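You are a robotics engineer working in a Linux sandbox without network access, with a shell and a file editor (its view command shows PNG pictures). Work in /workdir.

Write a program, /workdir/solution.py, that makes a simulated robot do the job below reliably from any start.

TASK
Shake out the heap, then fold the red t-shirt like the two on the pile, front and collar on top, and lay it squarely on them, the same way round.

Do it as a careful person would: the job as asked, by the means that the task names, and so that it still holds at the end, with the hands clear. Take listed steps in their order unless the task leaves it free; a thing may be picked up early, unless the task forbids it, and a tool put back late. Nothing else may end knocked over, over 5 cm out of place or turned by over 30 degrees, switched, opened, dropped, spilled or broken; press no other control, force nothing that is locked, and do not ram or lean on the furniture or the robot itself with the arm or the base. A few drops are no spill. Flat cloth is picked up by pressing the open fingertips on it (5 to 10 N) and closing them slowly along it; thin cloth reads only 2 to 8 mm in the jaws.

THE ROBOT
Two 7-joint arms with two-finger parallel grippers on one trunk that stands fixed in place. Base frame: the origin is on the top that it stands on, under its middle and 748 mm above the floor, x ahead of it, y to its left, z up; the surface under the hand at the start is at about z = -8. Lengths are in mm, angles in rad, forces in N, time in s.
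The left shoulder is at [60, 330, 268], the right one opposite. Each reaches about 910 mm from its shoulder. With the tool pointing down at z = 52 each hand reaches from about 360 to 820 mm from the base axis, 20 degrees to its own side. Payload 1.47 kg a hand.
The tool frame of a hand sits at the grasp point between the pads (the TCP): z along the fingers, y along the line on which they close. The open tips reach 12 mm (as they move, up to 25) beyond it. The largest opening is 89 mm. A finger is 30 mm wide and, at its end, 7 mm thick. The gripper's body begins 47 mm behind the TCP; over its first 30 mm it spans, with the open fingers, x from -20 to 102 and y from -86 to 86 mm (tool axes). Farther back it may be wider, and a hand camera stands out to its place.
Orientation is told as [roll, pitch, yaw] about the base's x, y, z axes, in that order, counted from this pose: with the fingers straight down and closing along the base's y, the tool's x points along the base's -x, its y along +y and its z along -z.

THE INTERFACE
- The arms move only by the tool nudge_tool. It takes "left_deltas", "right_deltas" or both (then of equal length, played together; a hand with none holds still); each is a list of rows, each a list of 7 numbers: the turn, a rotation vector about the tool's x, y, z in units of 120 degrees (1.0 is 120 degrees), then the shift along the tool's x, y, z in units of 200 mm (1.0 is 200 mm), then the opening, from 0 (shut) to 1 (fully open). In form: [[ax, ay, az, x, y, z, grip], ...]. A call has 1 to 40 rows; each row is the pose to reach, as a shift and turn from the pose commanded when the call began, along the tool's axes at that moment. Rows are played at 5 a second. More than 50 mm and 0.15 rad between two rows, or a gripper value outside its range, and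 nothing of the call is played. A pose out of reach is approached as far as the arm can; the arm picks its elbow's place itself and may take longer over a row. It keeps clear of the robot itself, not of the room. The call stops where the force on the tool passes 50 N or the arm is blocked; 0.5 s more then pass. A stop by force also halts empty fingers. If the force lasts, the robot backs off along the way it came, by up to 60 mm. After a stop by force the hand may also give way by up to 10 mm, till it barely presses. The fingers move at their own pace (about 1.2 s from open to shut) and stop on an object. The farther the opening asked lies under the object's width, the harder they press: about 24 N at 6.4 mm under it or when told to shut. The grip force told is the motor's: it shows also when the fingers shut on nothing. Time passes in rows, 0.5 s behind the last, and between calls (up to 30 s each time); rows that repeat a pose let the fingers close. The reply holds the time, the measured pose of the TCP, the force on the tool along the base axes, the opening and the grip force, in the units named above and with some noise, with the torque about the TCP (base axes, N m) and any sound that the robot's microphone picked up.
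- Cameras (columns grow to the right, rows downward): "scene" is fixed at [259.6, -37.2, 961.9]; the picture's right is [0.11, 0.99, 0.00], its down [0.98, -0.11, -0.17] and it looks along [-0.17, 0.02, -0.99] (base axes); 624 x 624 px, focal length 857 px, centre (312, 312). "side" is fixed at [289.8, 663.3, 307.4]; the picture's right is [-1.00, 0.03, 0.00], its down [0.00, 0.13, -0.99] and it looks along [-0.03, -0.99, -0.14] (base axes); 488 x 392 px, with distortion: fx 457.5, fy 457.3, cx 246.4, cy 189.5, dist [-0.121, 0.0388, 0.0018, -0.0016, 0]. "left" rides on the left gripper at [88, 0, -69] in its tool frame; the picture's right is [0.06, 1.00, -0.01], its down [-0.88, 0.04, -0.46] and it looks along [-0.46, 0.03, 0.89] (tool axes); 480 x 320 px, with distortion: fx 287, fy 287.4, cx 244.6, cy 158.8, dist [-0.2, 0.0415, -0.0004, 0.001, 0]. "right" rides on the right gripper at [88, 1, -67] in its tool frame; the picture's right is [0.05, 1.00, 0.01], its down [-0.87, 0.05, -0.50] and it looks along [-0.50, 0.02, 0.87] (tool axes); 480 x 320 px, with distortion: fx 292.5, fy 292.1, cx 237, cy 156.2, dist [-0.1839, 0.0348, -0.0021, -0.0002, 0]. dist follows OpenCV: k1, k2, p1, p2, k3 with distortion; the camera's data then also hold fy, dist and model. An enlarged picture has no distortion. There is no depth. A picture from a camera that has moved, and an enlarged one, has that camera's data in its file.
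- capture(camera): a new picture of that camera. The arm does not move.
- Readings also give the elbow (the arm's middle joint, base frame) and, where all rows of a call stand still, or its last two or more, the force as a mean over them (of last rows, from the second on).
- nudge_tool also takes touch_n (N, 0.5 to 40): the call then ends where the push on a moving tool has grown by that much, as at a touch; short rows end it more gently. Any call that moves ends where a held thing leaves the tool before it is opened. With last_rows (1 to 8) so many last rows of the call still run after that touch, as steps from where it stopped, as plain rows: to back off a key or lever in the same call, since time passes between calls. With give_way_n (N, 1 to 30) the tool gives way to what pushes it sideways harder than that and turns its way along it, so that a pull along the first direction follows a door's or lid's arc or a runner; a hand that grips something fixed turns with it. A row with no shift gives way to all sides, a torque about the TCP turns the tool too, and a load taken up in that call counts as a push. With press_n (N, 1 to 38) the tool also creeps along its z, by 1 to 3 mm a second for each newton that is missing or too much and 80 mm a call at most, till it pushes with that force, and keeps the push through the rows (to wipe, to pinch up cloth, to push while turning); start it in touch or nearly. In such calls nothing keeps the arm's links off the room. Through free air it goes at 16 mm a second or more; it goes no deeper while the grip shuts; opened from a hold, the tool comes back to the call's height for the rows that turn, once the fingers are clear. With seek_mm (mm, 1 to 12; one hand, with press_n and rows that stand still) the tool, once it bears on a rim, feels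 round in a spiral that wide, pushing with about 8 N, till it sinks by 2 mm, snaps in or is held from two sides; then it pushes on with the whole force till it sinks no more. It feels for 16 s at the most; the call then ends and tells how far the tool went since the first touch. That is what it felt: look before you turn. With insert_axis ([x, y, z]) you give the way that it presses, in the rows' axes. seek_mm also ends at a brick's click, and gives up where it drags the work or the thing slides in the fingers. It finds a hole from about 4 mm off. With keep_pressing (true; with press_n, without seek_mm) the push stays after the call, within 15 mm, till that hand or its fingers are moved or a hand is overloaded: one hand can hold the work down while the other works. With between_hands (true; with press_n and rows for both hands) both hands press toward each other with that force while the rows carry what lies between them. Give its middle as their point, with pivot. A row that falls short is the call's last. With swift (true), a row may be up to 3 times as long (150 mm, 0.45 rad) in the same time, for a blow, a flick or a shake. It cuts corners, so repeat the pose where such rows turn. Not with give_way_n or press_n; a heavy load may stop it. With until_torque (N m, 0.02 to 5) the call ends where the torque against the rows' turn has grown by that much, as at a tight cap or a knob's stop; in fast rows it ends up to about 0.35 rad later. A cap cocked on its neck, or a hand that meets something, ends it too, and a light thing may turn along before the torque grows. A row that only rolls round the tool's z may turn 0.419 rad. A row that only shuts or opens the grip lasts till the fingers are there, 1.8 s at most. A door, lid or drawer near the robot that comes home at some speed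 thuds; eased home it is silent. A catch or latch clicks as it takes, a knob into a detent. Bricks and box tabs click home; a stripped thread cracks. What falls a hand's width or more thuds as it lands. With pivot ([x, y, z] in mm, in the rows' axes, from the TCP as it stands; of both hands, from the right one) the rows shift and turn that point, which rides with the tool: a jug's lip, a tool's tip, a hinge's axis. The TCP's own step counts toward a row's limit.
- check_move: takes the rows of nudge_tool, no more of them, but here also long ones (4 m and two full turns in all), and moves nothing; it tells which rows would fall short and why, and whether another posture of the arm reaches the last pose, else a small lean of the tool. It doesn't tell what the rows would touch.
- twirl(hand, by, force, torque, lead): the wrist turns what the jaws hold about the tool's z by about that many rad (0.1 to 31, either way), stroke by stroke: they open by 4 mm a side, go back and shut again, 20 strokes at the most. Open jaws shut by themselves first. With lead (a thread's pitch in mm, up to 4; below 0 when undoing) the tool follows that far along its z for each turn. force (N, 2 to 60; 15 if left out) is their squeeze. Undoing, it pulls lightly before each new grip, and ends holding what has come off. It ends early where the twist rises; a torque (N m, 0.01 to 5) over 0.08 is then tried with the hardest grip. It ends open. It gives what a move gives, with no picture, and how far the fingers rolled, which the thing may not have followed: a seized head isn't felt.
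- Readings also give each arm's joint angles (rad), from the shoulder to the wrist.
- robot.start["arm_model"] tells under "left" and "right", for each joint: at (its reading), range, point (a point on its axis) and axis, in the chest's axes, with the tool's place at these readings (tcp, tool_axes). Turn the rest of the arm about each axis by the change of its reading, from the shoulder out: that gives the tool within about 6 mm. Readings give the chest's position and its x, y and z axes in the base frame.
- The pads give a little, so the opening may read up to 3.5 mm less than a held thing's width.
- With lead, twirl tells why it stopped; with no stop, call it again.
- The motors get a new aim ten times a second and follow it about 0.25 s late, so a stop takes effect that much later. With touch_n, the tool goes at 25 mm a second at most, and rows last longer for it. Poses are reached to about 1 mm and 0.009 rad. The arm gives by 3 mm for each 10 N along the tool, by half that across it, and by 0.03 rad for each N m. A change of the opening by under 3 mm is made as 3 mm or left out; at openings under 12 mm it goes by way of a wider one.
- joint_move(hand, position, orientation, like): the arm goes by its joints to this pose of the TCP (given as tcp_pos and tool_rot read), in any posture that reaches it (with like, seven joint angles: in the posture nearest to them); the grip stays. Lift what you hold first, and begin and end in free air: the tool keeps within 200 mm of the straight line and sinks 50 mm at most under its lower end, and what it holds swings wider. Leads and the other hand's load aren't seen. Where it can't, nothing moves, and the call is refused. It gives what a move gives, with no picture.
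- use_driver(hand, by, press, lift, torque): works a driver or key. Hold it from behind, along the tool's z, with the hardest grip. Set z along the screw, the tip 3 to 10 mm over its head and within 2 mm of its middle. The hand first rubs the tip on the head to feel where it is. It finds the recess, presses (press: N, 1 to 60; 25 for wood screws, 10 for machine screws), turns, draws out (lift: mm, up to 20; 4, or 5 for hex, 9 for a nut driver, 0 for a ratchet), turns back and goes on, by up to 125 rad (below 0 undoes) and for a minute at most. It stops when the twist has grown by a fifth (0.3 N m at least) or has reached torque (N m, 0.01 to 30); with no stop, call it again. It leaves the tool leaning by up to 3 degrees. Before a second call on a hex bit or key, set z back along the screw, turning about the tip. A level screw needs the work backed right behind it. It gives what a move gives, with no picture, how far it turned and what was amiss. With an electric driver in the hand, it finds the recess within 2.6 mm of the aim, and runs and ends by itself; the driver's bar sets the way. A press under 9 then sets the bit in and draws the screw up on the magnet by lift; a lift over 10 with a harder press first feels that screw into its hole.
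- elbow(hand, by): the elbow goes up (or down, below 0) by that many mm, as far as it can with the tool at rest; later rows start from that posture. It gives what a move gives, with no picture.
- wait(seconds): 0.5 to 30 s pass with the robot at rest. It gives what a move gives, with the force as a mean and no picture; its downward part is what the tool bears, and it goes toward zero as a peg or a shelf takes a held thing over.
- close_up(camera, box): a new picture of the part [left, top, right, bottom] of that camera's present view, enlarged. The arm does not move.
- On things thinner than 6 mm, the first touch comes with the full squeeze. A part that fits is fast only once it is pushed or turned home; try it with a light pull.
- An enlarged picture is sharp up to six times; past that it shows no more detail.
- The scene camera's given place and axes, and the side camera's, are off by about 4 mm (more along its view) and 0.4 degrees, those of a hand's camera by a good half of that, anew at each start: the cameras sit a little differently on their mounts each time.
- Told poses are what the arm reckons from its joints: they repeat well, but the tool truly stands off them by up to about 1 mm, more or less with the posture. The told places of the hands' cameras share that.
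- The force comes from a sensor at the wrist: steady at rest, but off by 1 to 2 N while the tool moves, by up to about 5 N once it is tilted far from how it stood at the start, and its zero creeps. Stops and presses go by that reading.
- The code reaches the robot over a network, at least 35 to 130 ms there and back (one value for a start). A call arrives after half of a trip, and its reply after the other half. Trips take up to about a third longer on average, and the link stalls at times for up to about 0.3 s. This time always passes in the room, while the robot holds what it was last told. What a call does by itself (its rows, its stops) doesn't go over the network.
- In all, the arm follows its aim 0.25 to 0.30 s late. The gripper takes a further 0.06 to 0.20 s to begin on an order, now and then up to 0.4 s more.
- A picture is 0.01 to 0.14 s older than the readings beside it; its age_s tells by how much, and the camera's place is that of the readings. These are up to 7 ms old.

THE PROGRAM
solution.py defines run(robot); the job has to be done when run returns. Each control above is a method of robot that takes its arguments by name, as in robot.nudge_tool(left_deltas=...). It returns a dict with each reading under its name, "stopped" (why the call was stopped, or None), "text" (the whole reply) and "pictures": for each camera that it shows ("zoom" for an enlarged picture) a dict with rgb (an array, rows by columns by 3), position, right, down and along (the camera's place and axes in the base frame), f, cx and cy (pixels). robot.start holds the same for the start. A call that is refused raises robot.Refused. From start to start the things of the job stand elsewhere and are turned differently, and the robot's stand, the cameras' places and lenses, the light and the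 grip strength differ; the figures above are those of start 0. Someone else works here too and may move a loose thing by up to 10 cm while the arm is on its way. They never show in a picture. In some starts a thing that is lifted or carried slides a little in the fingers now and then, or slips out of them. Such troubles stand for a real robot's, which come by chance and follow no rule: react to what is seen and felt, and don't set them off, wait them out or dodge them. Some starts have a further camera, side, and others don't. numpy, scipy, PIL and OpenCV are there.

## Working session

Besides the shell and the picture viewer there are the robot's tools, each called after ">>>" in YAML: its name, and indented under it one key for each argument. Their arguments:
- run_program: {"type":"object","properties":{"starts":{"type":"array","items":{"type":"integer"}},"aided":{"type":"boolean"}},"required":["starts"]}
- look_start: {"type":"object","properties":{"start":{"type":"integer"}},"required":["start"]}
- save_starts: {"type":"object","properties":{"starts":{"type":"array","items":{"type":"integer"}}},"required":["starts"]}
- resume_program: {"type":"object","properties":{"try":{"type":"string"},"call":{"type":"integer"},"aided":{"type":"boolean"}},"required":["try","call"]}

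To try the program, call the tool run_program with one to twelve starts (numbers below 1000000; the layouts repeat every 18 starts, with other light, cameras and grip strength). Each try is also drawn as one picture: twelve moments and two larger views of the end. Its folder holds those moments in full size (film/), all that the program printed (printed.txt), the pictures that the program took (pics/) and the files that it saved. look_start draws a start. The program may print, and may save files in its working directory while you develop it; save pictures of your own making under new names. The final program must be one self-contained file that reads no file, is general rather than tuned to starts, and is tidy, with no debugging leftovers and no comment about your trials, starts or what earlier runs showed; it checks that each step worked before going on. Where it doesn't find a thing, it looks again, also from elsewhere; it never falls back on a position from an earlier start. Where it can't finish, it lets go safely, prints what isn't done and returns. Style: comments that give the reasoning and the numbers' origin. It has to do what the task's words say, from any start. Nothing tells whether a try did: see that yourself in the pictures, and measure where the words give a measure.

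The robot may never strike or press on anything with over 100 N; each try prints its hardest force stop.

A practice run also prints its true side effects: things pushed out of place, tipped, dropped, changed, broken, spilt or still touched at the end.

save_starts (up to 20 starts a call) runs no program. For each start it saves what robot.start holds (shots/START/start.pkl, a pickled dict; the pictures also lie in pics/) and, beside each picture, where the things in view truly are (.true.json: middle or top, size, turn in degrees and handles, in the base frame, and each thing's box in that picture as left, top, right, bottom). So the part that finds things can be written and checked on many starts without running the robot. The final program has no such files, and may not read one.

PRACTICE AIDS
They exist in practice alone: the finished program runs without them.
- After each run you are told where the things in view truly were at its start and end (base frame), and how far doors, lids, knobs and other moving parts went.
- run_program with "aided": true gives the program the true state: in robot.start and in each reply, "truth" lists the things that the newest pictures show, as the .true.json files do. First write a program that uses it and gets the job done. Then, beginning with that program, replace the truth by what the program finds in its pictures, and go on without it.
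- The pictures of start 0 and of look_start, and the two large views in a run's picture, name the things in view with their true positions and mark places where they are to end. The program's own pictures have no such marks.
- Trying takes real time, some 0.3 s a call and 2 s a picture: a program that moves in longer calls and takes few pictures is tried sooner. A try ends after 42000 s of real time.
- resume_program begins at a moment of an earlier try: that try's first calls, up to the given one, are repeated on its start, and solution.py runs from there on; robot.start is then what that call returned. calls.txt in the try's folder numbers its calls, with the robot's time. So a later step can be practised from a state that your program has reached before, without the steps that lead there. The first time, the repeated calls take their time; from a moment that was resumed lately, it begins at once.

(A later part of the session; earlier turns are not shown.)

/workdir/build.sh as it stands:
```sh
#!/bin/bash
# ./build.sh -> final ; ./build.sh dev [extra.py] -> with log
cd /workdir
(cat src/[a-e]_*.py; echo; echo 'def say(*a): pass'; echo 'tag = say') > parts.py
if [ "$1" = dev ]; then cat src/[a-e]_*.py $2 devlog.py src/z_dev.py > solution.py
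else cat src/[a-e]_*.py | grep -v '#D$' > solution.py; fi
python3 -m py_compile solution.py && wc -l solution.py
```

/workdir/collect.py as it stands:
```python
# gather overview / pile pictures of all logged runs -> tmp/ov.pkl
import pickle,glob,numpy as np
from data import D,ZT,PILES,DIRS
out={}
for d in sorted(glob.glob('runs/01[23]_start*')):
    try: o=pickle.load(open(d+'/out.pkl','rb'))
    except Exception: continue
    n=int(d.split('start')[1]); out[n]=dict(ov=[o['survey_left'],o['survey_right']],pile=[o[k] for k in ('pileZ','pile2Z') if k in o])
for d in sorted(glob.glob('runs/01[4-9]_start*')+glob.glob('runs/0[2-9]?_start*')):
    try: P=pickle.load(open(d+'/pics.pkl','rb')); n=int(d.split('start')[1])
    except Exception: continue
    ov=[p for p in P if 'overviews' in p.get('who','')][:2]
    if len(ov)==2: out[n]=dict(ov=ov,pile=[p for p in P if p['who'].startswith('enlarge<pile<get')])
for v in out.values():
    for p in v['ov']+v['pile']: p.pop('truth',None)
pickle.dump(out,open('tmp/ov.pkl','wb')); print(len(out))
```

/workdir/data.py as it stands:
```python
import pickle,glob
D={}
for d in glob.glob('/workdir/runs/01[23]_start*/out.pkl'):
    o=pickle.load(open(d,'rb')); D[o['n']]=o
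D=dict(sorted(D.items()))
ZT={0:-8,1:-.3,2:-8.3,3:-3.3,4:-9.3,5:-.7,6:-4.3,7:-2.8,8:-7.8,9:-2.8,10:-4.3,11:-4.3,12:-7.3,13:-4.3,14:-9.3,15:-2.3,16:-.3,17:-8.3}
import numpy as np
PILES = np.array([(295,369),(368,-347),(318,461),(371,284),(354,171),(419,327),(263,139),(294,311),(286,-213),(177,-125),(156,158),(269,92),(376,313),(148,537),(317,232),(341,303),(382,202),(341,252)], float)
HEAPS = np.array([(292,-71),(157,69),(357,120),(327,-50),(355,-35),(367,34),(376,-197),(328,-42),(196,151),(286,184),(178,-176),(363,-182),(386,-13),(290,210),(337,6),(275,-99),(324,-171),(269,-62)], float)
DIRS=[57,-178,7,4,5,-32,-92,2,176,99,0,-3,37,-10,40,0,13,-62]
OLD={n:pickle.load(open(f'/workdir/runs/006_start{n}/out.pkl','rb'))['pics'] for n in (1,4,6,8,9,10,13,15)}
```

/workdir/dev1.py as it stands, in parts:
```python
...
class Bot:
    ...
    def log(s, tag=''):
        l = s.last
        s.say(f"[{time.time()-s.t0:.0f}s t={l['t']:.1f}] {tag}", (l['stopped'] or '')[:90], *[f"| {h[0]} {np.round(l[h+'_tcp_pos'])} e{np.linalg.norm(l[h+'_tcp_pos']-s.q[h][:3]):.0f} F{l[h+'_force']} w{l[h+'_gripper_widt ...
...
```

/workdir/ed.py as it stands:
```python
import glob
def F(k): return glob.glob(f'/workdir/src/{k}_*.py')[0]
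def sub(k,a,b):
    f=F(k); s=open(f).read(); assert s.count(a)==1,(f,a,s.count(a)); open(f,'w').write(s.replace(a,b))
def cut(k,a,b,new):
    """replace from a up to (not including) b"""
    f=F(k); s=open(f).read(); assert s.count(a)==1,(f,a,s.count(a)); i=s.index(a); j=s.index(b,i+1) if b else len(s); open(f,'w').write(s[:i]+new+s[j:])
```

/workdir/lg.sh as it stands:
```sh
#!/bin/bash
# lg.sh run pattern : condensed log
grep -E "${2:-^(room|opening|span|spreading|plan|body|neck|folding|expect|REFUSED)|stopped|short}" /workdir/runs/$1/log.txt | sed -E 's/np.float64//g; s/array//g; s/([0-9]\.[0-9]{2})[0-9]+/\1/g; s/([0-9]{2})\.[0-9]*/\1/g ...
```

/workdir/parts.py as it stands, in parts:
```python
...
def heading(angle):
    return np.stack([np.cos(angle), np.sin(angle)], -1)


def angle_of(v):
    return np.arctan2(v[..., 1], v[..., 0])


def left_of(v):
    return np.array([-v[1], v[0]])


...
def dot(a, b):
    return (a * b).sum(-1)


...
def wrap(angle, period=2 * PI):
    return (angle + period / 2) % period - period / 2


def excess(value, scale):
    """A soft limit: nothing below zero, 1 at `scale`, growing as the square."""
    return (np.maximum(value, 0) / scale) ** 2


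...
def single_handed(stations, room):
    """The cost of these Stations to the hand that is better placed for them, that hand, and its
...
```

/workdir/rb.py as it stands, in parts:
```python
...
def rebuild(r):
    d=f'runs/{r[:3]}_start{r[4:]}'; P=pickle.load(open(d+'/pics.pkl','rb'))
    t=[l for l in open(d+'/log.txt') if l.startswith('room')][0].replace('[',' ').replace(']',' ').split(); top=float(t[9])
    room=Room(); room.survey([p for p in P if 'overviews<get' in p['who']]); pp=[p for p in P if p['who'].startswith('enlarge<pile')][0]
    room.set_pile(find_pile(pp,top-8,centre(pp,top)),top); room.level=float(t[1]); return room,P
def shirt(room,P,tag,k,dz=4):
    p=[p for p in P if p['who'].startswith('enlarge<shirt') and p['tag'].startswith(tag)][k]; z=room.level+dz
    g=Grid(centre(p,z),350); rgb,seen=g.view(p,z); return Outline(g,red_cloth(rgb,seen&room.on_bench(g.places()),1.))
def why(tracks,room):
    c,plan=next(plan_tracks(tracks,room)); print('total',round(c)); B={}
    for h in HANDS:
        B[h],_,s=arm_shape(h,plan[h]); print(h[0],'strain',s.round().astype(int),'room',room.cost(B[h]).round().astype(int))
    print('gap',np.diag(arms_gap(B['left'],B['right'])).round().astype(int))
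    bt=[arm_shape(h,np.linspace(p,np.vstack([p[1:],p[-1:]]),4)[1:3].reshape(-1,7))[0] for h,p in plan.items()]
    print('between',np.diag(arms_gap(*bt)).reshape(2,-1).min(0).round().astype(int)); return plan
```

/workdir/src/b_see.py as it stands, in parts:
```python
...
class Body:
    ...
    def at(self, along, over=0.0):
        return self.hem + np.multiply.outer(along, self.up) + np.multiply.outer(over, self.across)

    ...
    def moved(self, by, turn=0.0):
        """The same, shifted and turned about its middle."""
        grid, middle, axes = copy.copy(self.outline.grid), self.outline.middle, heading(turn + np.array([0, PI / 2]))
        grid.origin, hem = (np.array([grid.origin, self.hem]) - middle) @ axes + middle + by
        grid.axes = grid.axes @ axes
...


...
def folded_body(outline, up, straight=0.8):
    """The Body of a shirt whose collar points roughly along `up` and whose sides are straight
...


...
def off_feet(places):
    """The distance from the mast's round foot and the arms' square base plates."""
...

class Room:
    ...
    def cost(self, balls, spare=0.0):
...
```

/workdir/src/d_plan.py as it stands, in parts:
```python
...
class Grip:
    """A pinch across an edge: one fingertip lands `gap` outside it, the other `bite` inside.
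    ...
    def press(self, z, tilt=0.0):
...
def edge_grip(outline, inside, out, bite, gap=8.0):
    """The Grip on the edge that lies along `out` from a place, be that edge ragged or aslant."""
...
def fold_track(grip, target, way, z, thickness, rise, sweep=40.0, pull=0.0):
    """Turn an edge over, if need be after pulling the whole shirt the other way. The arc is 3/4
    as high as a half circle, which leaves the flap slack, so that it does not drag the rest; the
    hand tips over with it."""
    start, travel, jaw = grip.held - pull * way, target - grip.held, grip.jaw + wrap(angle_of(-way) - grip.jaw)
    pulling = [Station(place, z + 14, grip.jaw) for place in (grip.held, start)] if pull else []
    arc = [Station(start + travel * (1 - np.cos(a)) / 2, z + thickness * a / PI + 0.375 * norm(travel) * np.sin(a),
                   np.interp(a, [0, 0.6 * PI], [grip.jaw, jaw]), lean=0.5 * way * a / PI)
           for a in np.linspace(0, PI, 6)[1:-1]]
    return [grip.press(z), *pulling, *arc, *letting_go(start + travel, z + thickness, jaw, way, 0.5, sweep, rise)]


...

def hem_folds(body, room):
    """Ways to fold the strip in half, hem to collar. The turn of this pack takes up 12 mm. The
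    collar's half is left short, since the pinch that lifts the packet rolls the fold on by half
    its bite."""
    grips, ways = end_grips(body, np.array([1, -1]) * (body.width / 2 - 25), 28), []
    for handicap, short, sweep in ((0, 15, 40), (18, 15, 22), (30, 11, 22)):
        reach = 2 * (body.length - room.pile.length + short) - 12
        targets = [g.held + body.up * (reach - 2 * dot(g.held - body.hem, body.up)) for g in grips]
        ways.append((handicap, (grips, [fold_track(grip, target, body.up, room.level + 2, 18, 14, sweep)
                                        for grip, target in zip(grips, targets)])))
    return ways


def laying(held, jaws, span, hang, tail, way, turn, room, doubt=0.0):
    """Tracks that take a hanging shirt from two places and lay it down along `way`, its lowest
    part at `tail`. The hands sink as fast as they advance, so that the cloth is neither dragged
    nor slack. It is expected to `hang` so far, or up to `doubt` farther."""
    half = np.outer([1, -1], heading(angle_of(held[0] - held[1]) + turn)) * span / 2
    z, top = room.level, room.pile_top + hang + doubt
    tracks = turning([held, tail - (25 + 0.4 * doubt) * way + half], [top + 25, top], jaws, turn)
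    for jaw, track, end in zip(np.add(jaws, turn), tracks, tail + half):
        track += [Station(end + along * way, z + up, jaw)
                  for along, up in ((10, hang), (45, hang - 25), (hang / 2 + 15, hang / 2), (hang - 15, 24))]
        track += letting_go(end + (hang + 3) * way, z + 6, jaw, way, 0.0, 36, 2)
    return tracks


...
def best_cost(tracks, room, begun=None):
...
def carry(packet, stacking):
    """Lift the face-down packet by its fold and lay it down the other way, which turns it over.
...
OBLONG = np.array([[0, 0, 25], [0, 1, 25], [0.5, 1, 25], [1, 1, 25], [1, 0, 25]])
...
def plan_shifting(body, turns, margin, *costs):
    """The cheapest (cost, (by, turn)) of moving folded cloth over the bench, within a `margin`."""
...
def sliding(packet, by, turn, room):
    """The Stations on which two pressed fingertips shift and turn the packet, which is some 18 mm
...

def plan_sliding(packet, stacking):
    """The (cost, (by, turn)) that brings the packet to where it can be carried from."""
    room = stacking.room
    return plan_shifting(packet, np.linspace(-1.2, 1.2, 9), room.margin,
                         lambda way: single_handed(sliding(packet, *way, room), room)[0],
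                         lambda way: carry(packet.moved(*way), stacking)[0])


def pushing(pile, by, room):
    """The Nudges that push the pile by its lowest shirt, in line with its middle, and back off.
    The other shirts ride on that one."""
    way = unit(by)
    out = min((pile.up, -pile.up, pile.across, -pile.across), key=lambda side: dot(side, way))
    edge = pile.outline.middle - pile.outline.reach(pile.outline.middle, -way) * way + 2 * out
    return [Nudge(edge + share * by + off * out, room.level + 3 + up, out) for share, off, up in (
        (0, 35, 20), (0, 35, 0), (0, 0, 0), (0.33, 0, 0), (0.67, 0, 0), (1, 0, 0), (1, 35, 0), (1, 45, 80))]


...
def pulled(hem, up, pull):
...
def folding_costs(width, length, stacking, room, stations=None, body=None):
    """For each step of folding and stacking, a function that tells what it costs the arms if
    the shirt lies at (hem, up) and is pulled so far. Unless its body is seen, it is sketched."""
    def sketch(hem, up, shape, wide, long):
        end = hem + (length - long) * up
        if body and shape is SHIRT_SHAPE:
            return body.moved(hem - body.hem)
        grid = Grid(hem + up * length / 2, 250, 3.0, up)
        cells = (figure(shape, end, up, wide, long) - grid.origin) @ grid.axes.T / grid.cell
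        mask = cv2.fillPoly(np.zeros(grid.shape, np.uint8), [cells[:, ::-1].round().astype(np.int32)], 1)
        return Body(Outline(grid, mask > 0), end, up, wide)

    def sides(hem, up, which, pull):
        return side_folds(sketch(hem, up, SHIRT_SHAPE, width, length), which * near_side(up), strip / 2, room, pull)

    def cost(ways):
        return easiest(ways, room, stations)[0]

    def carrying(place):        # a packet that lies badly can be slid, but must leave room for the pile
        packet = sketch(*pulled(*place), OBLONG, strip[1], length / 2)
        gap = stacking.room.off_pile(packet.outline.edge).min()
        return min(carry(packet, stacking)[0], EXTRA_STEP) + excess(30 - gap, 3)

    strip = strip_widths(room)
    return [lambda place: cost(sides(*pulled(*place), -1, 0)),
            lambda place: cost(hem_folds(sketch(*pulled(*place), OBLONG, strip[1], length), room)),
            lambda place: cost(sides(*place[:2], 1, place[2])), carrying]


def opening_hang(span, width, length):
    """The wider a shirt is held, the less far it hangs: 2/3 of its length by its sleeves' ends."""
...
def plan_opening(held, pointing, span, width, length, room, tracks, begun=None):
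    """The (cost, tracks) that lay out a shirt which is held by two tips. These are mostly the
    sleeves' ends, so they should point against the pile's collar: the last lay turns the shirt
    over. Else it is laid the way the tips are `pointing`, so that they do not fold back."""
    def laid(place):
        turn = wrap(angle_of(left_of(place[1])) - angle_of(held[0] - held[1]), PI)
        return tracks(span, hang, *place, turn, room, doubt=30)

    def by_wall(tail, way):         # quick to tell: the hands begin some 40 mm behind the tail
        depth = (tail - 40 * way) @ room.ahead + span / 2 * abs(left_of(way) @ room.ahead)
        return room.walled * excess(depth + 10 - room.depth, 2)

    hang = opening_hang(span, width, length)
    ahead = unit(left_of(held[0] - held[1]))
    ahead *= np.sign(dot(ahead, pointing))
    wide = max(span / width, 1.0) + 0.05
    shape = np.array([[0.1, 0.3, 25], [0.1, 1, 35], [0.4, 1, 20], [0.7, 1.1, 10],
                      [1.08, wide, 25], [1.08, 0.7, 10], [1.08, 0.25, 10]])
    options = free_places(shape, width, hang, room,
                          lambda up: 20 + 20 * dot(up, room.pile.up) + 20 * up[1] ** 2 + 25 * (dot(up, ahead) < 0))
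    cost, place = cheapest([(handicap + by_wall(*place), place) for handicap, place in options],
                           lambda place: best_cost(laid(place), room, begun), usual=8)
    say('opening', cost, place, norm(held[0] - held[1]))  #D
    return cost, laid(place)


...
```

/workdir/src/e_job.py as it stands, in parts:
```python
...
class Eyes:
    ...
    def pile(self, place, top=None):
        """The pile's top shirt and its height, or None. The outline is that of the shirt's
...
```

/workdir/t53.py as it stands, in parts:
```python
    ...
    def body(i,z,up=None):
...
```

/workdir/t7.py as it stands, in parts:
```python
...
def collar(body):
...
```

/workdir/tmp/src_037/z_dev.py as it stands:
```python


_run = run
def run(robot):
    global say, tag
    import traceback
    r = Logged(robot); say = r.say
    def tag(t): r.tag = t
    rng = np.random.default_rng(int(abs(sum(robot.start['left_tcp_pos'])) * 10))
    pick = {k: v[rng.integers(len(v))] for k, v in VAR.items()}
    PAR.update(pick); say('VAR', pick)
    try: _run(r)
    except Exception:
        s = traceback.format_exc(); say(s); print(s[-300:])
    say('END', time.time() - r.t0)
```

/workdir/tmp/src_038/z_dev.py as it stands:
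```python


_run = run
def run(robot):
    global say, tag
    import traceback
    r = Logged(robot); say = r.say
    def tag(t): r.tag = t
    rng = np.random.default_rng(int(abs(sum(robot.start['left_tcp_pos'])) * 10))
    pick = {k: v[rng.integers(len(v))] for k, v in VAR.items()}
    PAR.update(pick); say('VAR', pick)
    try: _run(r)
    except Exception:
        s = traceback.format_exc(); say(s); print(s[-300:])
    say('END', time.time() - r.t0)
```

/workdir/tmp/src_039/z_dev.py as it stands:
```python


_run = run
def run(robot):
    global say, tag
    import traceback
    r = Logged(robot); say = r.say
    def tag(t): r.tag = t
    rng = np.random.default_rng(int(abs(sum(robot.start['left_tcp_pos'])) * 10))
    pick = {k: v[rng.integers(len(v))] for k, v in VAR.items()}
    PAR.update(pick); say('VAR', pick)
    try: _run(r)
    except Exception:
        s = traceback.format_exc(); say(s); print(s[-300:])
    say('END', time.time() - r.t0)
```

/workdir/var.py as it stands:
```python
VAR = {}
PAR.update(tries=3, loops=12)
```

```bash
cd /workdir && cat > t70.py <<'E'
from rb import *
for r,k,up in (('041_748',0,[-.91,-.42]),('041_773',-1,[.94,-.34])):
  room,P=rebuild(r)
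  b=folded_body(shirt(room,P,'strip',k,7),np.array(up)); print(b.corners,room.depth,room.ahead)
  for sl in itertools.product((0,.6,1.1,-.5),repeat=2):
    grips=[edge_grip(b.outline,b.at(22.,s*(b.width/2-25)),heading(a)@[-b.up,s*b.across],28/heading(a).max()) for s,a in zip((1,-1),sl)]
    o=[]
    for short in (15,11):
        reach = 2 * (b.length - room.pile.length + short) - 12
        tr=[fold_track(g,g.held+b.up*(reach-2*dot(g.held-b.hem,b.up)),b.up,room.level+2,18,14,22) for g in grips]
        o.append(round(best_cost(tr,room)))
    print(sl,o,end='; ')
  print()
E
OMP_NUM_THREADS=1 python3 t70.py; ./lg.sh 041_start748 . 150 | sed -n '/let_go<work/,$p' | grep "^body\|^opening\|^tips\|^plan\|check\|^goal\|^spreading\|^folding" | awk '/^opening/{o=$0;next} /^tips/{print substr(o,1,60), $0; next} {print substr($0,1,/check/?150:70)}' | head -50
```

```text
{1: array([536.92, -60.69]), -1: array([463.65,  85.4 ])} 564.0 [0.99 0.12]
(0, 0) [2224, 2060]; (0, 0.6) [586, 524]; (0, 1.1) [559, 438]; (0, -0.5) [947, 777]; (0.6, 0) [647, 574]; (0.6, 0.6) [631, 574]; (0.6, 1.1) [648, 575]; (0.6, -0.5) [655, 575]; (1.1, 0) [88, 76]; (1.1, 0.6) [86, 75]; (1.1, 1.1) [87, 75]; (1.1, -0.5) [91, 79]; (-0.5, 0) [1067, 3686]; (-0.5, 0.6) [498, 449]; (-0.5, 1.1) [1675, 1513]; (-0.5, -0.5) [424, 181]; 
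{1: array([151.14,  61.11]), -1: array([ 87.86, -93.15])} 663.9999999999999 [1.   0.08]
(0, 0) [34, 34]; (0, 0.6) [18, 18]; (0, 1.1) [17, 17]; (0, -0.5) [1183, 1183]; (0.6, 0) [34, 34]; (0.6, 0.6) [17, 17]; (0.6, 1.1) [17, 17]; (0.6, -0.5) [1184, 1184]; (1.1, 0) [37, 37]; (1.1, 0.6) [19, 19]; (1.1, 1.1) [20, 20]; (1.1, -0.5) [1189, 1189]; (-0.5, 0) [89, 88]; (-0.5, 0.6) [71, 71]; (-0.5, 1.1) [70, 70]; (-0.5, -0.5) [1235, 1235]; 
body None False False
opening 76 [ 168,-164],[0.98,0.17] 398 tips [[441,50],[ 122 ,-195]]
plan 35 {'left': [[449,66,-3.77,2.7,-0.27,0.13,42],[418,89,2.23,3.78,-
 check can<approach<pinch<shake_out<spread<work every row is in reach
body None False False
opening 34 [ 503,-180 ],[-1.,0.] 305 tips [[ 268,-169],[440,81]]
plan 29 {'left': [[437,94,-3.77,0.27,-0.14,-0.04,32],[213,27,2.23,0.87
 check can<approach<pinch<shake_out<spread<work every row is in reach
body None False False
opening 94 [ 186,-160 ],[1.,0.] 388 tips [[507,-78 ],[ 173,-297]]
plan 109 {'left': [[517,-70,-3.77,2.24,-0.28,0.35,32],[398,109,2.23,3.
 check can<approach<pinch<shake_out<spread<work every row is in reach
body [ 148,-164],[0.97,0.23],305,312,6.61,-11,[312,310,314,310,311,309
goal 614 [295,64],[ 0.34,-0.94],80
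spreading False 464 [275,44],[ 0.34,-0.94]
body [ 148,-164],[0.97,0.23],306,312,6.61,-11,[311,310,314,310,311,309
opening 54 [ 188,-144],[0.98,0.17] 434 tips [[389,102],[ 490,-320]]
plan 14 {'left': [[394,114,-3.77,-0.44,-0.27,0.13,32],[438,109,2.23,-0
 check can<approach<pinch<shake_out<spread<work every row is in reach
body [ 162,-126],[1. ,0.07],317,315,3.36,25,[325,314,317,315,315,313,3
goal 614 [295,64],[ 0.34,-0.94],80
spreading False 464 [275,44],[ 0.34,-0.94]
body [ 163 ,-126],[1. ,0.07],317,314,3.48,28,[325,313,317,315,313,313,
opening 51 [ 168,-164],[0.98,0.17] 429 tips [[418,97],[ 488 ,-325]]
plan 10 {'left': [[427,107,-3.77,2.4,-0.0,0.0,32],[418,89,2.23,2.42,0.
 check can<approach<pinch<shake_out<spread<work every row is in reach
body [ 171,-149],[1. ,0.05],319,309,1.90,-45,[332,311,313,311,307,307,
goal 614 [295,64],[ 0.34,-0.94],80
spreading False 464 [275,44],[ 0.34,-0.94]
body [ 170,-149],[1. ,0.05],319,309,2.30,32,[333,311,313,311,307,308,3
opening 56 [ 198,-184],[0.98,0.17] 411 tips [[423 ,59],[ 497,-344]]
plan 15 {'left': [[432,68,-3.77,2.32,-0.1,0.11,32],[448,69,2.23,2.32,-
 check can<approach<pinch<shake_out<spread<work every row is in reach
body [ 160 ,-142],[0.98,0.18],319,306,2.16,19,[306,303,309,305,304,304
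goal 614 [295,64],[ 0.34,-0.94],80
spreading False 464 [275,44],[ 0.34,-0.94]
body [ 150,-138],[0.98,0.18],321,306,2.20,20,[305,302,308,304,304,303,
opening 54 [ 188,-144],[0.98,0.17] 431 tips [[378,108],[ 476,-311]]
plan 13 {'left': [[385,119,-3.77,2.58,-0.13,0.08,32],[438,109,2.23,2.5
 check can<approach<pinch<shake_out<spread<work every row is in reach
body [ 172,-138 ],[0.99,0.16],319,298,2.99,40,[293,291,296,296,297,296
goal 614 [295,64],[ 0.34,-0.94],80
spreading False 464 [275,44],[ 0.34,-0.94]
body [ 162,-134],[0.99,0.16],320,298,2.86,45,[291,292,295,297,296,296,
opening 58 [ 186,-160 ],[1.,0.] 431 tips [[393,102],[ 481,-319]]
plan 17 {'left': [[401,112,-3.77,2.47,-0.12,0.09,32],[476,47,2.23,2.27
 check can<approach<pinch<shake_out<spread<work every row is in reach
body [ 177 ,-130],[0.99,0.16],320,297,2.78,19,[293,288,294,292,292,293
goal 614 [295,64],[ 0.34,-0.94],80
spreading False 464 [275,44],[ 0.34,-0.94]
```

```bash
cd /workdir && cat > t71.py <<'E'
import glob,re,numpy as np
from rb import *
from multiprocessing import Pool
num=lambda l:[float(x) for x in re.findall(r'-?\d+\.\d*',l)]
def f(fn):
    o=None; out=[]; room=None
    for l in open(fn):
        if l.startswith('opening'): o=num(l)
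        elif l.startswith('body') and o:
            if 'None' not in l:
                b=num(l); tail,way=np.array(o[1:3]),np.array(o[3:5])
                if np.dot(b[2:4],way)>.8:
                    if room is None: room=rebuild(fn[5:9]+fn[14:17])[0]
                    c=lambda h,w:round(best_cost([[Grip(h+s*143*left_of(w),-w,24,8).press(room.level)] for s in (1,-1)],room))
                    out.append((int(fn[14:17]),round(dot(b[:2]-tail,way)),round(way[0],1),c(tail-10*way,way),c(np.array(b[:2]),np.array(b[2:4]))))
            o=None
    return out
R=sum(Pool(2).map(f,sorted(glob.glob('runs/03[378]_*/log.txt')+[x for x in glob.glob('runs/04*/log.txt') if '040_start748' not in x])),[])
A=np.array(R); print(len(A),[(A[m,1].mean().round(),A[m,1].std().round()) for m in (A[:,2]<0,A[:,2]>0)]); print([(r[0]%18,*r[1:2],float(r[2]),*r[3:]) for r in R if max(r[3:])>40])
E
OMP_NUM_THREADS=1 timeout 500 python3 t71.py
```

```text
83 [(np.float64(60.0), np.float64(37.0)), (np.float64(21.0), np.float64(41.0))]
[(10, 60, -1.0, 849, 0), (10, 67, -1.0, 888, 0), (14, 57, -0.3, 303, 0), (11, -12, -0.9, 181, 68), (6, 74, -0.3, 3977, 6), (8, 41, 1.0, 60, 79), (14, 79, -0.3, 286, 0), (11, 65, -0.8, 1, 1216), (10, 59, -1.0, 2245, 0), (10, -43, 1.0, 3441, 9192), (10, -43, 1.0, 180, 1359), (10, -14, 1.0, 4107, 3764), (10, -26, 1.0, 3737, 3754), (10, -12, 1.0, 3909, 1626), (10, -3, 1.0, 4428, 578), (2, 146, -0.9, 376, 0), (2, 129, -1.0, 0, 60), (9, -30, -0.9, 21, 100), (11, 81, -0.2, 198, 0)]
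```

```bash
cd /workdir && cat > e1.py <<'E'
from ed import *
cut('d','''def hem_folds(''','''def laying(''','''def hem_folds(body, room):
    """Ways to fold the strip in half, hem to collar. The turn of this pack takes up 12 mm. The
    collar's half is left short, since the pinch that lifts the packet rolls the fold on by half
    its bite."""
    def corner(side, slant):
        return edge_grip(body.outline, body.at(22.0, side * (body.width / 2 - 25)),
                         heading(slant) @ [-body.up, side * body.across], 28 / heading(slant).max())

    ways = []
    for slants in ((0, 0), (0.6, 0), (0, 0.6), (1.1, 0), (0, 1.1)):
        grips = list(map(corner, (1, -1), slants))
        for handicap, short, sweep in ((0, 15, 40), (20, 12, 22)):
            reach = 2 * (body.length - room.pile.length + short) - 12
            tracks = [fold_track(g, g.held + body.up * (reach - 2 * dot(g.held - body.hem, body.up)), body.up,
                                 room.level + 2, 18, 14, sweep) for g in grips]
            ways.append((handicap + 80 * max(slants) ** 2, (grips, tracks)))
    return ways


''')
sub('d','''    hand tips over with it."""
    start, travel, jaw = grip.held - pull * way, target - grip.held, grip.jaw + wrap(angle_of(-way) - grip.jaw)
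''','''    hand tips over with it. One that took hold aslant winds up some cloth as it turns straight."""
    twist = wrap(angle_of(-way) - grip.jaw)
    start, travel, jaw = grip.held - pull * way, target - 11 * abs(twist) ** 3 * way - grip.held, grip.jaw + twist
''')
cut('d','''    def by_wall(tail, way):''','''    hang = opening_hang(span''','''    def cramping(tail, way):
        """Quick to tell: the hands begin some 40 mm behind the tail, and have next to take its corners."""
        depth = (tail - 40 * way) @ room.ahead + span / 2 * abs(left_of(way) @ room.ahead)
        corners = tail + np.outer([0.5, -0.5], width * left_of(way))
        return room.walled * excess(depth + 10 - room.depth, 2) + excess(100 - off_feet(corners).min(), 3.5)

''')
sub('d','handicap + by_wall(*place)','handicap + cramping(*place)')
cut('d','''def plan_sliding(''','''def pushing(''','''def plan_sliding(packet, stacking):
    """The (cost, (by, turn)) that brings the packet to where it can be carried from, even if it
    ends a little askew."""
    def carrying(askew, way):
        return carry(packet.moved(way[0], way[1] + askew), stacking)[0] / 3

    room = stacking.room
    return plan_shifting(packet, np.linspace(-1.2, 1.2, 9), room.margin,
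                         lambda way: single_handed(sliding(packet, *way, room), room)[0],
                         *(functools.partial(carrying, askew) for askew in (0.1, -0.1, 0)))


''')
E
PYTHONPATH=. python3 e1.py; ./build.sh dev var.py; cat > t71.py <<'E'
import glob,re,numpy as np
num=lambda l:[float(x) for x in re.findall(r'-?\d+\.?\d*',l)]
for f in sorted(glob.glob('runs/03[01378]_*/log.txt')+glob.glob('runs/04*/log.txt')):
    E=[num(l) for l in open(f[:-7]+'printed.txt') if l.startswith('edges')]; ev=[]; e=None; k=0; s=None
    for l in open(f):
        if l.startswith('stacking'): s=l.replace('np.float64','').split()[-3:]
        if l.startswith('expect'):
            e=num(l)
            if e[1]<300: ev.append(round(e[7]))
            elif e[0]<200: ev=['S%d'%e[7]]
        if l.startswith('slid'): b=num(l); ev.append((round(np.dot(b[:2],e[4:6])),round(np.hypot(*b[:2])),round(b[2],1)))
        if 'final_' in l and 'Z enlarge<shirt' in l and k<len(E):
            if len(ev)>2 or int(f[14:17])%18 in (8,9): print(f[14:17],int(f[14:17])%18,*ev,'->',E[k][:2],E[k][0]+E[k][1],*s)
            k+=1
E
python3 t71.py
```

```text
2357 solution.py
495 9 S438 218 -> [6.0, 16.0] 22.0 0, 0, 20)
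513 9 S434 214 -> [9.0, 12.0] 21.0 0, 0, 20)
531 9 S438 220 -> [8.0, 8.0] 16.0 0, 0, 20)
620 8 S437 216 -> [-7.0, 17.0] 10.0 0, 0, 40)
638 8 S438 222 -> [2.0, -4.0] -2.0 0, 0, 40)
639 9 S430 218 -> [-8.0, 18.0] 10.0 0, 0, 20)
675 9 S439 220 -> [4.0, 11.0] 15.0 0, 0, 20)
728 8 S422 208 (-78, 80, -0.3) 220 -> [17.0, -6.0] 11.0 0, 0, 40)
729 9 S436 214 -> [15.0, 7.0] 22.0 0, 0, 20)
747 9 S438 224 -> [13.0, 3.0] 16.0 0, 0, 20)
760 4 S430 226 (23, 28, -0.6) 226 (0, 0, -0.6) 224 -> [2.0, 8.0] 10.0 0, 0, 40)
764 8 S434 224 -> [5.0, -7.0] -2.0 0, 0, 40)
764 8 S430 224 -> [16.0, -3.0] 13.0 0, 0, 40)
765 9 S431 220 -> [18.0, 6.0] 24.0 0, 0, 20)
765 9 S435 222 -> [17.0, 7.0] 24.0 0, 0, 20)
```

```bash
cd /workdir && cat > t71.py <<'E'
import glob,re,numpy as np,collections
num=lambda l:[float(x) for x in re.findall(r'-?\d+\.?\d*',l)]
D=collections.defaultdict(list); X=[]
for f in sorted(glob.glob('runs/03[01378]_*/log.txt')+glob.glob('runs/04*/log.txt')):
    E=[num(l) for l in open(f[:-7]+'printed.txt') if l.startswith('edges')]; k=0
    for l in open(f):
        if l.startswith('stacking'): s=num(l)[-1]
        if l.startswith('plan'): plan=eval(l[l.index('{'):])
        if 'pinch<stack' in l and '] pinch' in l: pl=plan; w=[float(x) for x in re.findall(r' w([\d.]+)',l)]
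        if 'follow<stack' in l: w2=[float(x) for x in re.findall(r' w([\d.]+)',l)]
        if 'final_' in l and 'Z enlarge<shirt' in l and k<len(E):
            P=np.array([pl['left'],pl['right']]); yaw=P[...,3]; side=P[...,4]*np.cos(yaw)+P[...,5]*np.sin(yaw)
            if len(w)==2 and len(w2)==2:
                row=(E[k][0]+E[k][1],E[k][0],E[k][1],s,abs(yaw[0,1]-yaw[0,0]),abs(side[:,0]).mean(),abs(side[:,1]).mean(),abs(side[:,1]-side[:,0]).mean(),np.mean(w),np.mean(w2),int(f[5:8])>40); D[int(f[14:17])%18].append(row); X.append(row)
            k+=1
np.set_printoptions(precision=1,suppress=True,linewidth=150)
print('len collar tail sweep turn lean0 lean1 wring w w2')
for L in sorted(D): print(L,len(D[L]),np.mean(D[L],0)[:-1],[int(r[0]) for r in D[L]])
X=np.array(X); print(np.corrcoef(X.T)[0].round(2).tolist(), X[X[:,-1]>0,:3].mean(0), X[X[:,-1]==0,:3].mean(0))
E
python3 t71.py
```

```text
len collar tail sweep turn lean0 lean1 wring w w2
0 6 [ 7.5  3.3  4.2 40.   0.9  0.1  0.4  0.2  8.1  6.7] [14, 9, 12, 8, 0, 2]
1 5 [ 5.8  4.4  1.4 40.   0.4  0.2  0.3  0.1  7.7  7. ] [12, 6, 3, 7, 1]
2 5 [17.6  0.6 17.  38.   0.7  0.2  0.5  0.3  7.9  7. ] [25, 37, 11, 14, 1]
3 3 [ 2.3 -5.7  8.  40.   0.3  0.1  0.2  0.1  7.9  7. ] [1, -1, 7]
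4 4 [ 6.5  2.2  4.2 40.   0.6  0.2  0.4  0.2  8.2  7.2] [12, 9, -5, 10]
5 2 [-3.  -2.5 -0.5 40.   0.3  0.3  0.3  0.   7.7  7. ] [-1, -5]
6 6 [15.5  9.3  6.2 35.   2.4  0.3  0.3  0.3  7.5  6. ] [26, 14, 15, 12, 14, 12]
7 3 [ 1.7 -8.   9.7 26.7  0.3  0.1  0.5  0.4  8.1  7.4] [-1, 4, 2]
8 5 [ 6.   6.6 -0.6 40.   0.9  0.3  0.3  0.1  7.7  6.5] [10, -2, 11, -2, 13]
9 9 [18.9  9.1  9.8 20.   0.8  0.2  0.4  0.3  7.9  6.9] [22, 21, 16, 10, 15, 22, 16, 24, 24]
10 8 [13.8  7.8  6.  40.   1.2  0.3  0.4  0.2  7.3  6.2] [10, 18, 14, 21, 7, 16, 19, 5]
11 10 [ 4.7 -2.2  6.9 40.   1.3  0.3  0.3  0.1  7.7  6.5] [7, 8, 2, 15, -1, 5, 1, -1, 7, 4]
12 2 [-1.   2.  -3.  40.   0.5  0.2  0.2  0.1  7.7  6.8] [-1, -1]
13 5 [ 9.  10.4 -1.4 40.   0.3  0.3  0.4  0.1  7.4  6.3] [9, 17, 4, 11, 4]
14 3 [ 2.  -5.   7.  40.   0.1  0.2  0.4  0.2  7.8  6.8] [1, 9, -4]
15 2 [10.5  4.   6.5 40.   0.5  0.2  0.5  0.2  7.7  6.7] [13, 8]
16 3 [ 7.   6.7  0.3 40.   0.2  0.2  0.2  0.1  8.2  7.2] [-5, 9, 17]
17 3 [ 7.  -0.3  7.3 40.   1.3  0.3  0.3  0.2  7.9  6.9] [15, 8, -2]
[1.0, 0.5, 0.49, -0.44, 0.3, 0.21, 0.19, 0.12, -0.2, -0.21, -0.14] [6.7 2.7 4. ] [9.6 3.6 6. ]
```

```bash
cd /workdir && python3 fin.py '041_start765,040_start729,040_start747' 230 6 strip,packet,final; grep -h "collar error" runs/041_start765/log.txt runs/040_start729/log.txt runs/040_start747/log.txt | tr '\n' ' '
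```

```text
collar error 7 collar error 22 collar error 2 collar error 1 collar error 4 
```

View /workdir/tmp/a.png

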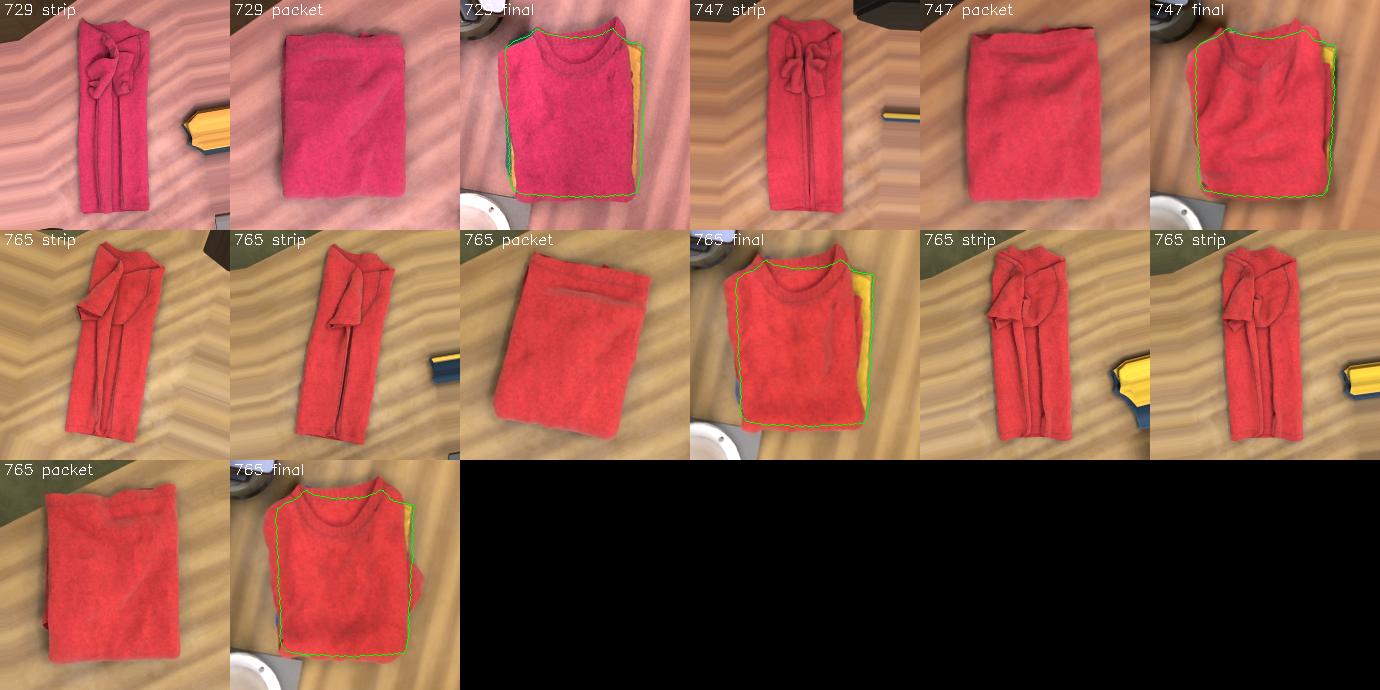

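```bash
cd /workdir
cat t4.py; (OMP_NUM_THREADS=1 timeout 560 python3 t4.py 748 762 767 730 > tmp/o1.txt &  OMP_NUM_THREADS=1 timeout 560 python3 t4.py 765 764 760 758 773 > tmp/o2.txt; wait); cut -c1-150 tmp/o1.txt tmp/o2.txt
```

```text
from data import D,ZT,PILES,HEAPS; from rooms import *; import time,sys; from mont import mont
from multiprocessing import Pool
np.set_printoptions(precision=0,suppress=True,linewidth=200)
O=pickle.load(open('tmp/ov.pkl','rb'))
def room(n):
    k=n%18; r=Room(); r.survey(O[n]['ov']); r.set_pile(find_pile(O[n]['pile'][-1],ZT[k]+27,PILES[k]) or find_pile(O[n]['pile'][0],ZT[k]+27,PILES[k]),ZT[k]+35); r.level=ZT[k]; return r
def heap(n):
    k=n%18
    if k in D: g=Grid(HEAPS[k],330); return Outline(g,red_cloth(*g.view(D[k]['heapZ'],ZT[k]+4),1.))
    return outline_of(room_of('runs/021_start351')[1][0],ZT[k]+4)
def f(n):
    t=time.time(); r=room(n); by,st=plan_fetching(r); c=stacking_cost(st)
    s=f'{n}/{n%18} by {by} stack {c:.0f} {st[2:]} {time.time()-t:.0f}s'
    G=tip_grips(tip_pairs(find_tips(heap(n),r),None,None,320,None)[0],42)[0][1]
    c,tr=plan_opening([g.held for g in G],G[0].out+G[1].out,416,320,436,r,functools.partial(lay_tracks,G))
    e=np.array([t_[-3].pose[:2] for t_ in tr]); up=unit(tr[0][-1].pose[:2]-e[0]); a=e.mean(0)-250*up
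    s+=f' | open {c:.0f} {a} {np.degrees(angle_of(up)):.0f} {time.time()-t:.0f}s'
    G=[Grip(a+k*143*left_of(up),-up,24,8) for k in (1,-1)]
    import parts; S={}; parts.say=lambda *a: S.update({a[0]:a}); c,tr=plan_spreading(G,False,320,436,st,r); pl=S['goal'][2]; s+=' TWO'*('spreading' in S)
    s+=f' | spread {c:.0f} (lay {best_cost(tr,r):.0f} fold {np.array([f(pl) for f in folding_costs(320,436,st,r)])} crowd {crowding(SHIRT_SHAPE,*pl[:2],320,436,r):.0f}) {pl[0]} {np.degrees(angle_of(pl[1])):.0f} pull {pl[2]} {time.time()-t:.0f}s'
    print(s,flush=True)
    g=Grid((380,0),(420,660),3.2); X=g.places(); A,B=(g.view(p,0)[0] for p in O[n]['ov'])
    im=np.where(X[...,1:]>0,A,B); m=r.margin(X)<0; im[m]=im[m]*.5+[0,30,110]; im[r.grid.read(r.standing[0][1],X,99)<1]+=[60,0,0]; im[r.grid.read(r.standing[1][1],X,99)<1]+=[0,60,0]; im=np.clip(im,0,255).astype(np.uint8)
    for P,col in ((st.room.pile.outline.edge,(255,0,255)),(figure(SHIRT_SHAPE,*pl[:2],320,436),(255,255,255)),(cv2.convexHull(np.float32([*e,a+160*left_of(up),a-160*left_of(up)]))[:,0],(0,255,0))): cv2.polylines(im,[((P-g.origin)/g.cell)[:,::-1].astype(np.int32)],True,col)
    im=im[::-1,::-1,::-1].copy(); cv2.putText(im,str(n),(3,14),0,.5,(255,255,255),1); return im
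if __name__=='__main__': cv2.imwrite('tmp/a.png',mont(Pool(2).map(f,[int(a) for a in sys.argv[1:]],1),4))
730/10 by [160.   0.] stack 21 (0, 0, 40) 53s | open 45 [ 443. -180.] 180 59s | spread 900 (lay 75 fold [ 44.  47. 108.  45.] crowd 5) [380.  38.] -90multiprocessing.pool.RemoteTraceback: 
"""
Traceback (most recent call last):
  File "/workdir/t4.py", line 12, in f
    t=time.time(); r=room(n); by,st=plan_fetching(r); c=stacking_cost(st)
                     ~~~~^^^
  File "/workdir/t4.py", line 6, in room
    k=n%18; r=Room(); r.survey(O[n]['ov']); r.set_pile(find_pile(O[n]['pile'][-1],ZT[k]+27,PILES[k]) or find_pile(O[n]['pile'][0],ZT[k]+27,PILES[k]),ZT[k]+35); r.level=ZT[k]; return r
                               ~^^^
KeyError: 765
"""

The above exception was the direct cause of the following exception:

Traceback (most recent call last):
  File "/workdir/t4.py", line 26, in <module>
    if __name__=='__main__': cv2.imwrite('tmp/a.png',mont(Pool(2).map(f,[int(a) for a in sys.argv[1:]],1),4))
                                                          ~~~~~~~~~~~^^^^^^^^^^^^^^^^^^^^^^^^^^^^^^^^^^^^
KeyError: 765
multiprocessing.pool.RemoteTraceback: 
"""
Traceback (most recent call last):
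  File "/workdir/t4.py", line 12, in f
    t=time.time(); r=room(n); by,st=plan_fetching(r); c=stacking_cost(st)
                     ~~~~^^^
  File "/workdir/t4.py", line 6, in room
    k=n%18; r=Room(); r.survey(O[n]['ov']); r.set_pile(find_pile(O[n]['pile'][-1],ZT[k]+27,PILES[k]) or find_pile(O[n]['pile'][0],ZT[k]+27,PILES[k]),ZT[k]+35); r.level=ZT[k]; return r
                               ~^^^
KeyError: 762
"""

The above exception was the direct cause of the following exception:

Traceback (most recent call last):
  File "/workdir/t4.py", line 26, in <module>
    if __name__=='__main__': cv2.imwrite('tmp/a.png',mont(Pool(2).map(f,[int(a) for a in sys.argv[1:]],1),4))
                                                          ~~~~~~~~~~~^^^^^^^^^^^^^^^^^^^^^^^^^^^^^^^^^^^^
KeyError: 762
```

```bash
cd /workdir && python3 collect.py; for f in runs/03[01378]_*/log.txt runs/04*/log.txt; do n=$(echo $f | sed 's/.*start\([0-9]*\).*/\1/'); if [ $((n%18)) = 10 -o $((n%18)) = 9 ]; then echo -n "$n/$((n%18)): $(grep '^stacking\|^fetching' $f | cut -c1-14 | sed 's/stacking/s/' | tr '\n' ' '); "; fi; done; echo; OMP_NUM_THREADS=1 timeout 520 python3 t4.py 748 762 767 765 764 760 758 773 2>&1 | cut -c1-200
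```

```text
234
495/9: s 40.22 s 40.10 s 39.04 ; 496/10: s 106.6 fetching 208.7 ; 514/10: s 109.4 fetching 205.0 ; 532/10: s 103.1 fetching 202.3 s 103.9 fetching 202.8 s 26.67 ; 513/9: s 39.05 s 38.94 ; 531/9: s 41.00 s 38.29 ; 550/10: s 103.1 fetching 207.3 s 107.4 fetching 206.7 s 27.81 ; 568/10: s 100.3 fetching 205.1 s 108.9 fetching 211.4 s 26.98 ; 586/10: s 107.5 fetching 205.2 s 108.4 fetching 206.1 s 26.77 ; 604/10: s 112.0 fetching 213.7 ; 639/9: s 41.52 s 39.61 ; 640/10: s 109.8 fetching 212.3 s 109.7 fetching 213.3 s 24.88 ; 658/10: s 104.9 fetching 206.6 s 108.8 fetching 207.0 s 27.20 ; 675/9: s 41.88 s 41.57 ; 676/10: s 99.86 fetching 206.0 s 92.80 fetching 198.0 s 26.14 ; 729/9: s 41.93 s 41.52 ; 730/10: s 96.96 fetching 203.8 s 97.03 fetching 201.9 s 28.09 ; 747/9: s 41.09 s 39.71 ; 748/10: ; 748/10: s 98.47 fetching 203.7 ; 765/9: s 40.06 s 39.98 s 40.39 ; 
762/6 by [0. 0.] stack 26 (0, 0, 40) 12s | open 34 [ 492. -268.] 170 19s | spread 270 (lay 14 fold [21. 59. 17. 48.] crowd 52) [509.  -1.] -120 pull 0 94s
748/10 by [160.  20.] stack 22 (0, 0, 40) 51s | open 44 [ 463. -180.] 180 57s TWO | spread 502 (lay 36 fold [ 13. 392.  17.  35.] crowd 46) [497. -20.] -140 pull 80 158s
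767/11 by [0. 0.] stack 24 (0, 0, 40) 12s | open 58 [448. -88.] -100 19s | spread 562 (lay 92 fold [ 11. 120.  11. 150.] crowd 58) [ 212. -190.] 0 pull 0 119s
765/9 by [0. 0.] stack 33 (0, 0, 20) 14s | open 19 [271. 222.] -30 17s | spread 268 (lay 23 fold [12. 58.  9. 55.] crowd 12) [192. 180.] 0 pull 0 95s
764/8 by [0. 0.] stack 11 (0, 0, 40) 4s | open 18 [287.  80.] 0 10s | spread 168 (lay 16 fold [12. 44.  8. 36.] crowd 0) [163.  40.] 40 pull 0 70s
760/4 by [0. 0.] stack 16 (0, 0, 40) 9s | open 7 [ 492. -112.] -170 12s | spread 123 (lay 9 fold [11. 36.  9. 21.] crowd 5) [ 635. -208.] 170 pull 0 40s
758/2 by [0. 0.] stack 21 (0, 0, 30) 11s | open 10 [493.  60.] 180 17s | spread 82 (lay 5 fold [ 8. 33.  5. 30.] crowd 0) [605. -68.] 170 pull 0 68s
773/17 by [0. 0.] stack 19 (0, 0, 30) 11s | open 25 [ 493. -100.] 180 17s | spread 123 (lay 10 fold [ 9. 52.  6. 31.] crowd 0) [565.  -5.] -160 pull 0 67s
```

```bash
cd /workdir && cat > e1.py <<'E'
from ed import *
sub('d','cost(hem_folds(sketch(*pulled(*place), OBLONG, strip[1], length), room)),','cost(hem_folds(sketch(*pulled(*place), OBLONG, strip[1], length), room, [(0, 0)])),')
sub('d','def hem_folds(body, room):','def hem_folds(body, room, holds=((0, 0), (0.6, 0), (0, 0.6), (1.1, 0), (0, 1.1))):')
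sub('d','''    its bite."""
    def corner''','''    its bite. The `holds` tell how far aslant each corner may be taken."""
    def corner''')
sub('d','for slants in ((0, 0), (0.6, 0), (0, 0.6), (1.1, 0), (0, 1.1)):','for slants in holds:')
E
PYTHONPATH=. python3 e1.py; ./build.sh dev var.py;  OMP_NUM_THREADS=1 timeout 560 python3 t4.py 748 730 767 749 762 676 2>&1 | cut -c1-200
```

```text
2357 solution.py
748/10 by [160.  20.] stack 22 (0, 0, 40) 54s | open 44 [ 463. -180.] 180 59s | spread 916 (lay 75 fold [ 44.  48. 109.  50.] crowd 6) [380.  38.] -90 pull 30 155s
730/10 by [160.   0.] stack 21 (0, 0, 40) 54s | open 45 [ 443. -180.] 180 60s | spread 900 (lay 75 fold [ 44.  47. 108.  45.] crowd 5) [380.  38.] -90 pull 30 159s
749/11 by [0. 0.] stack 23 (0, 0, 40) 12s | open 37 [ 519. -148.] -150 13s | spread 460 (lay 7 fold [127.  71.   9.  33.] crowd 75) [559. -71.] -150 pull 0 96s
767/11 by [0. 0.] stack 24 (0, 0, 40) 12s | open 58 [448. -88.] -100 19s | spread 481 (lay 9 fold [124.  85.   9.  33.] crowd 89) [559. -71.] -150 pull 0 106s
762/6 by [0. 0.] stack 23 (0, 0, 30) 13s | open 35 [ 492. -268.] 170 22s | spread 265 (lay 14 fold [21. 58. 15. 47.] crowd 52) [509.  -1.] -120 pull 0 98s
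676/10 by [160.  20.] stack 23 (0, 0, 40) 54s | open 49 [ 443. -180.] 180 59s | spread 682 (lay 78 fold [ 19.  51. 109.  47.] crowd 6) [390.  38.] -90 pull 55 154s
```

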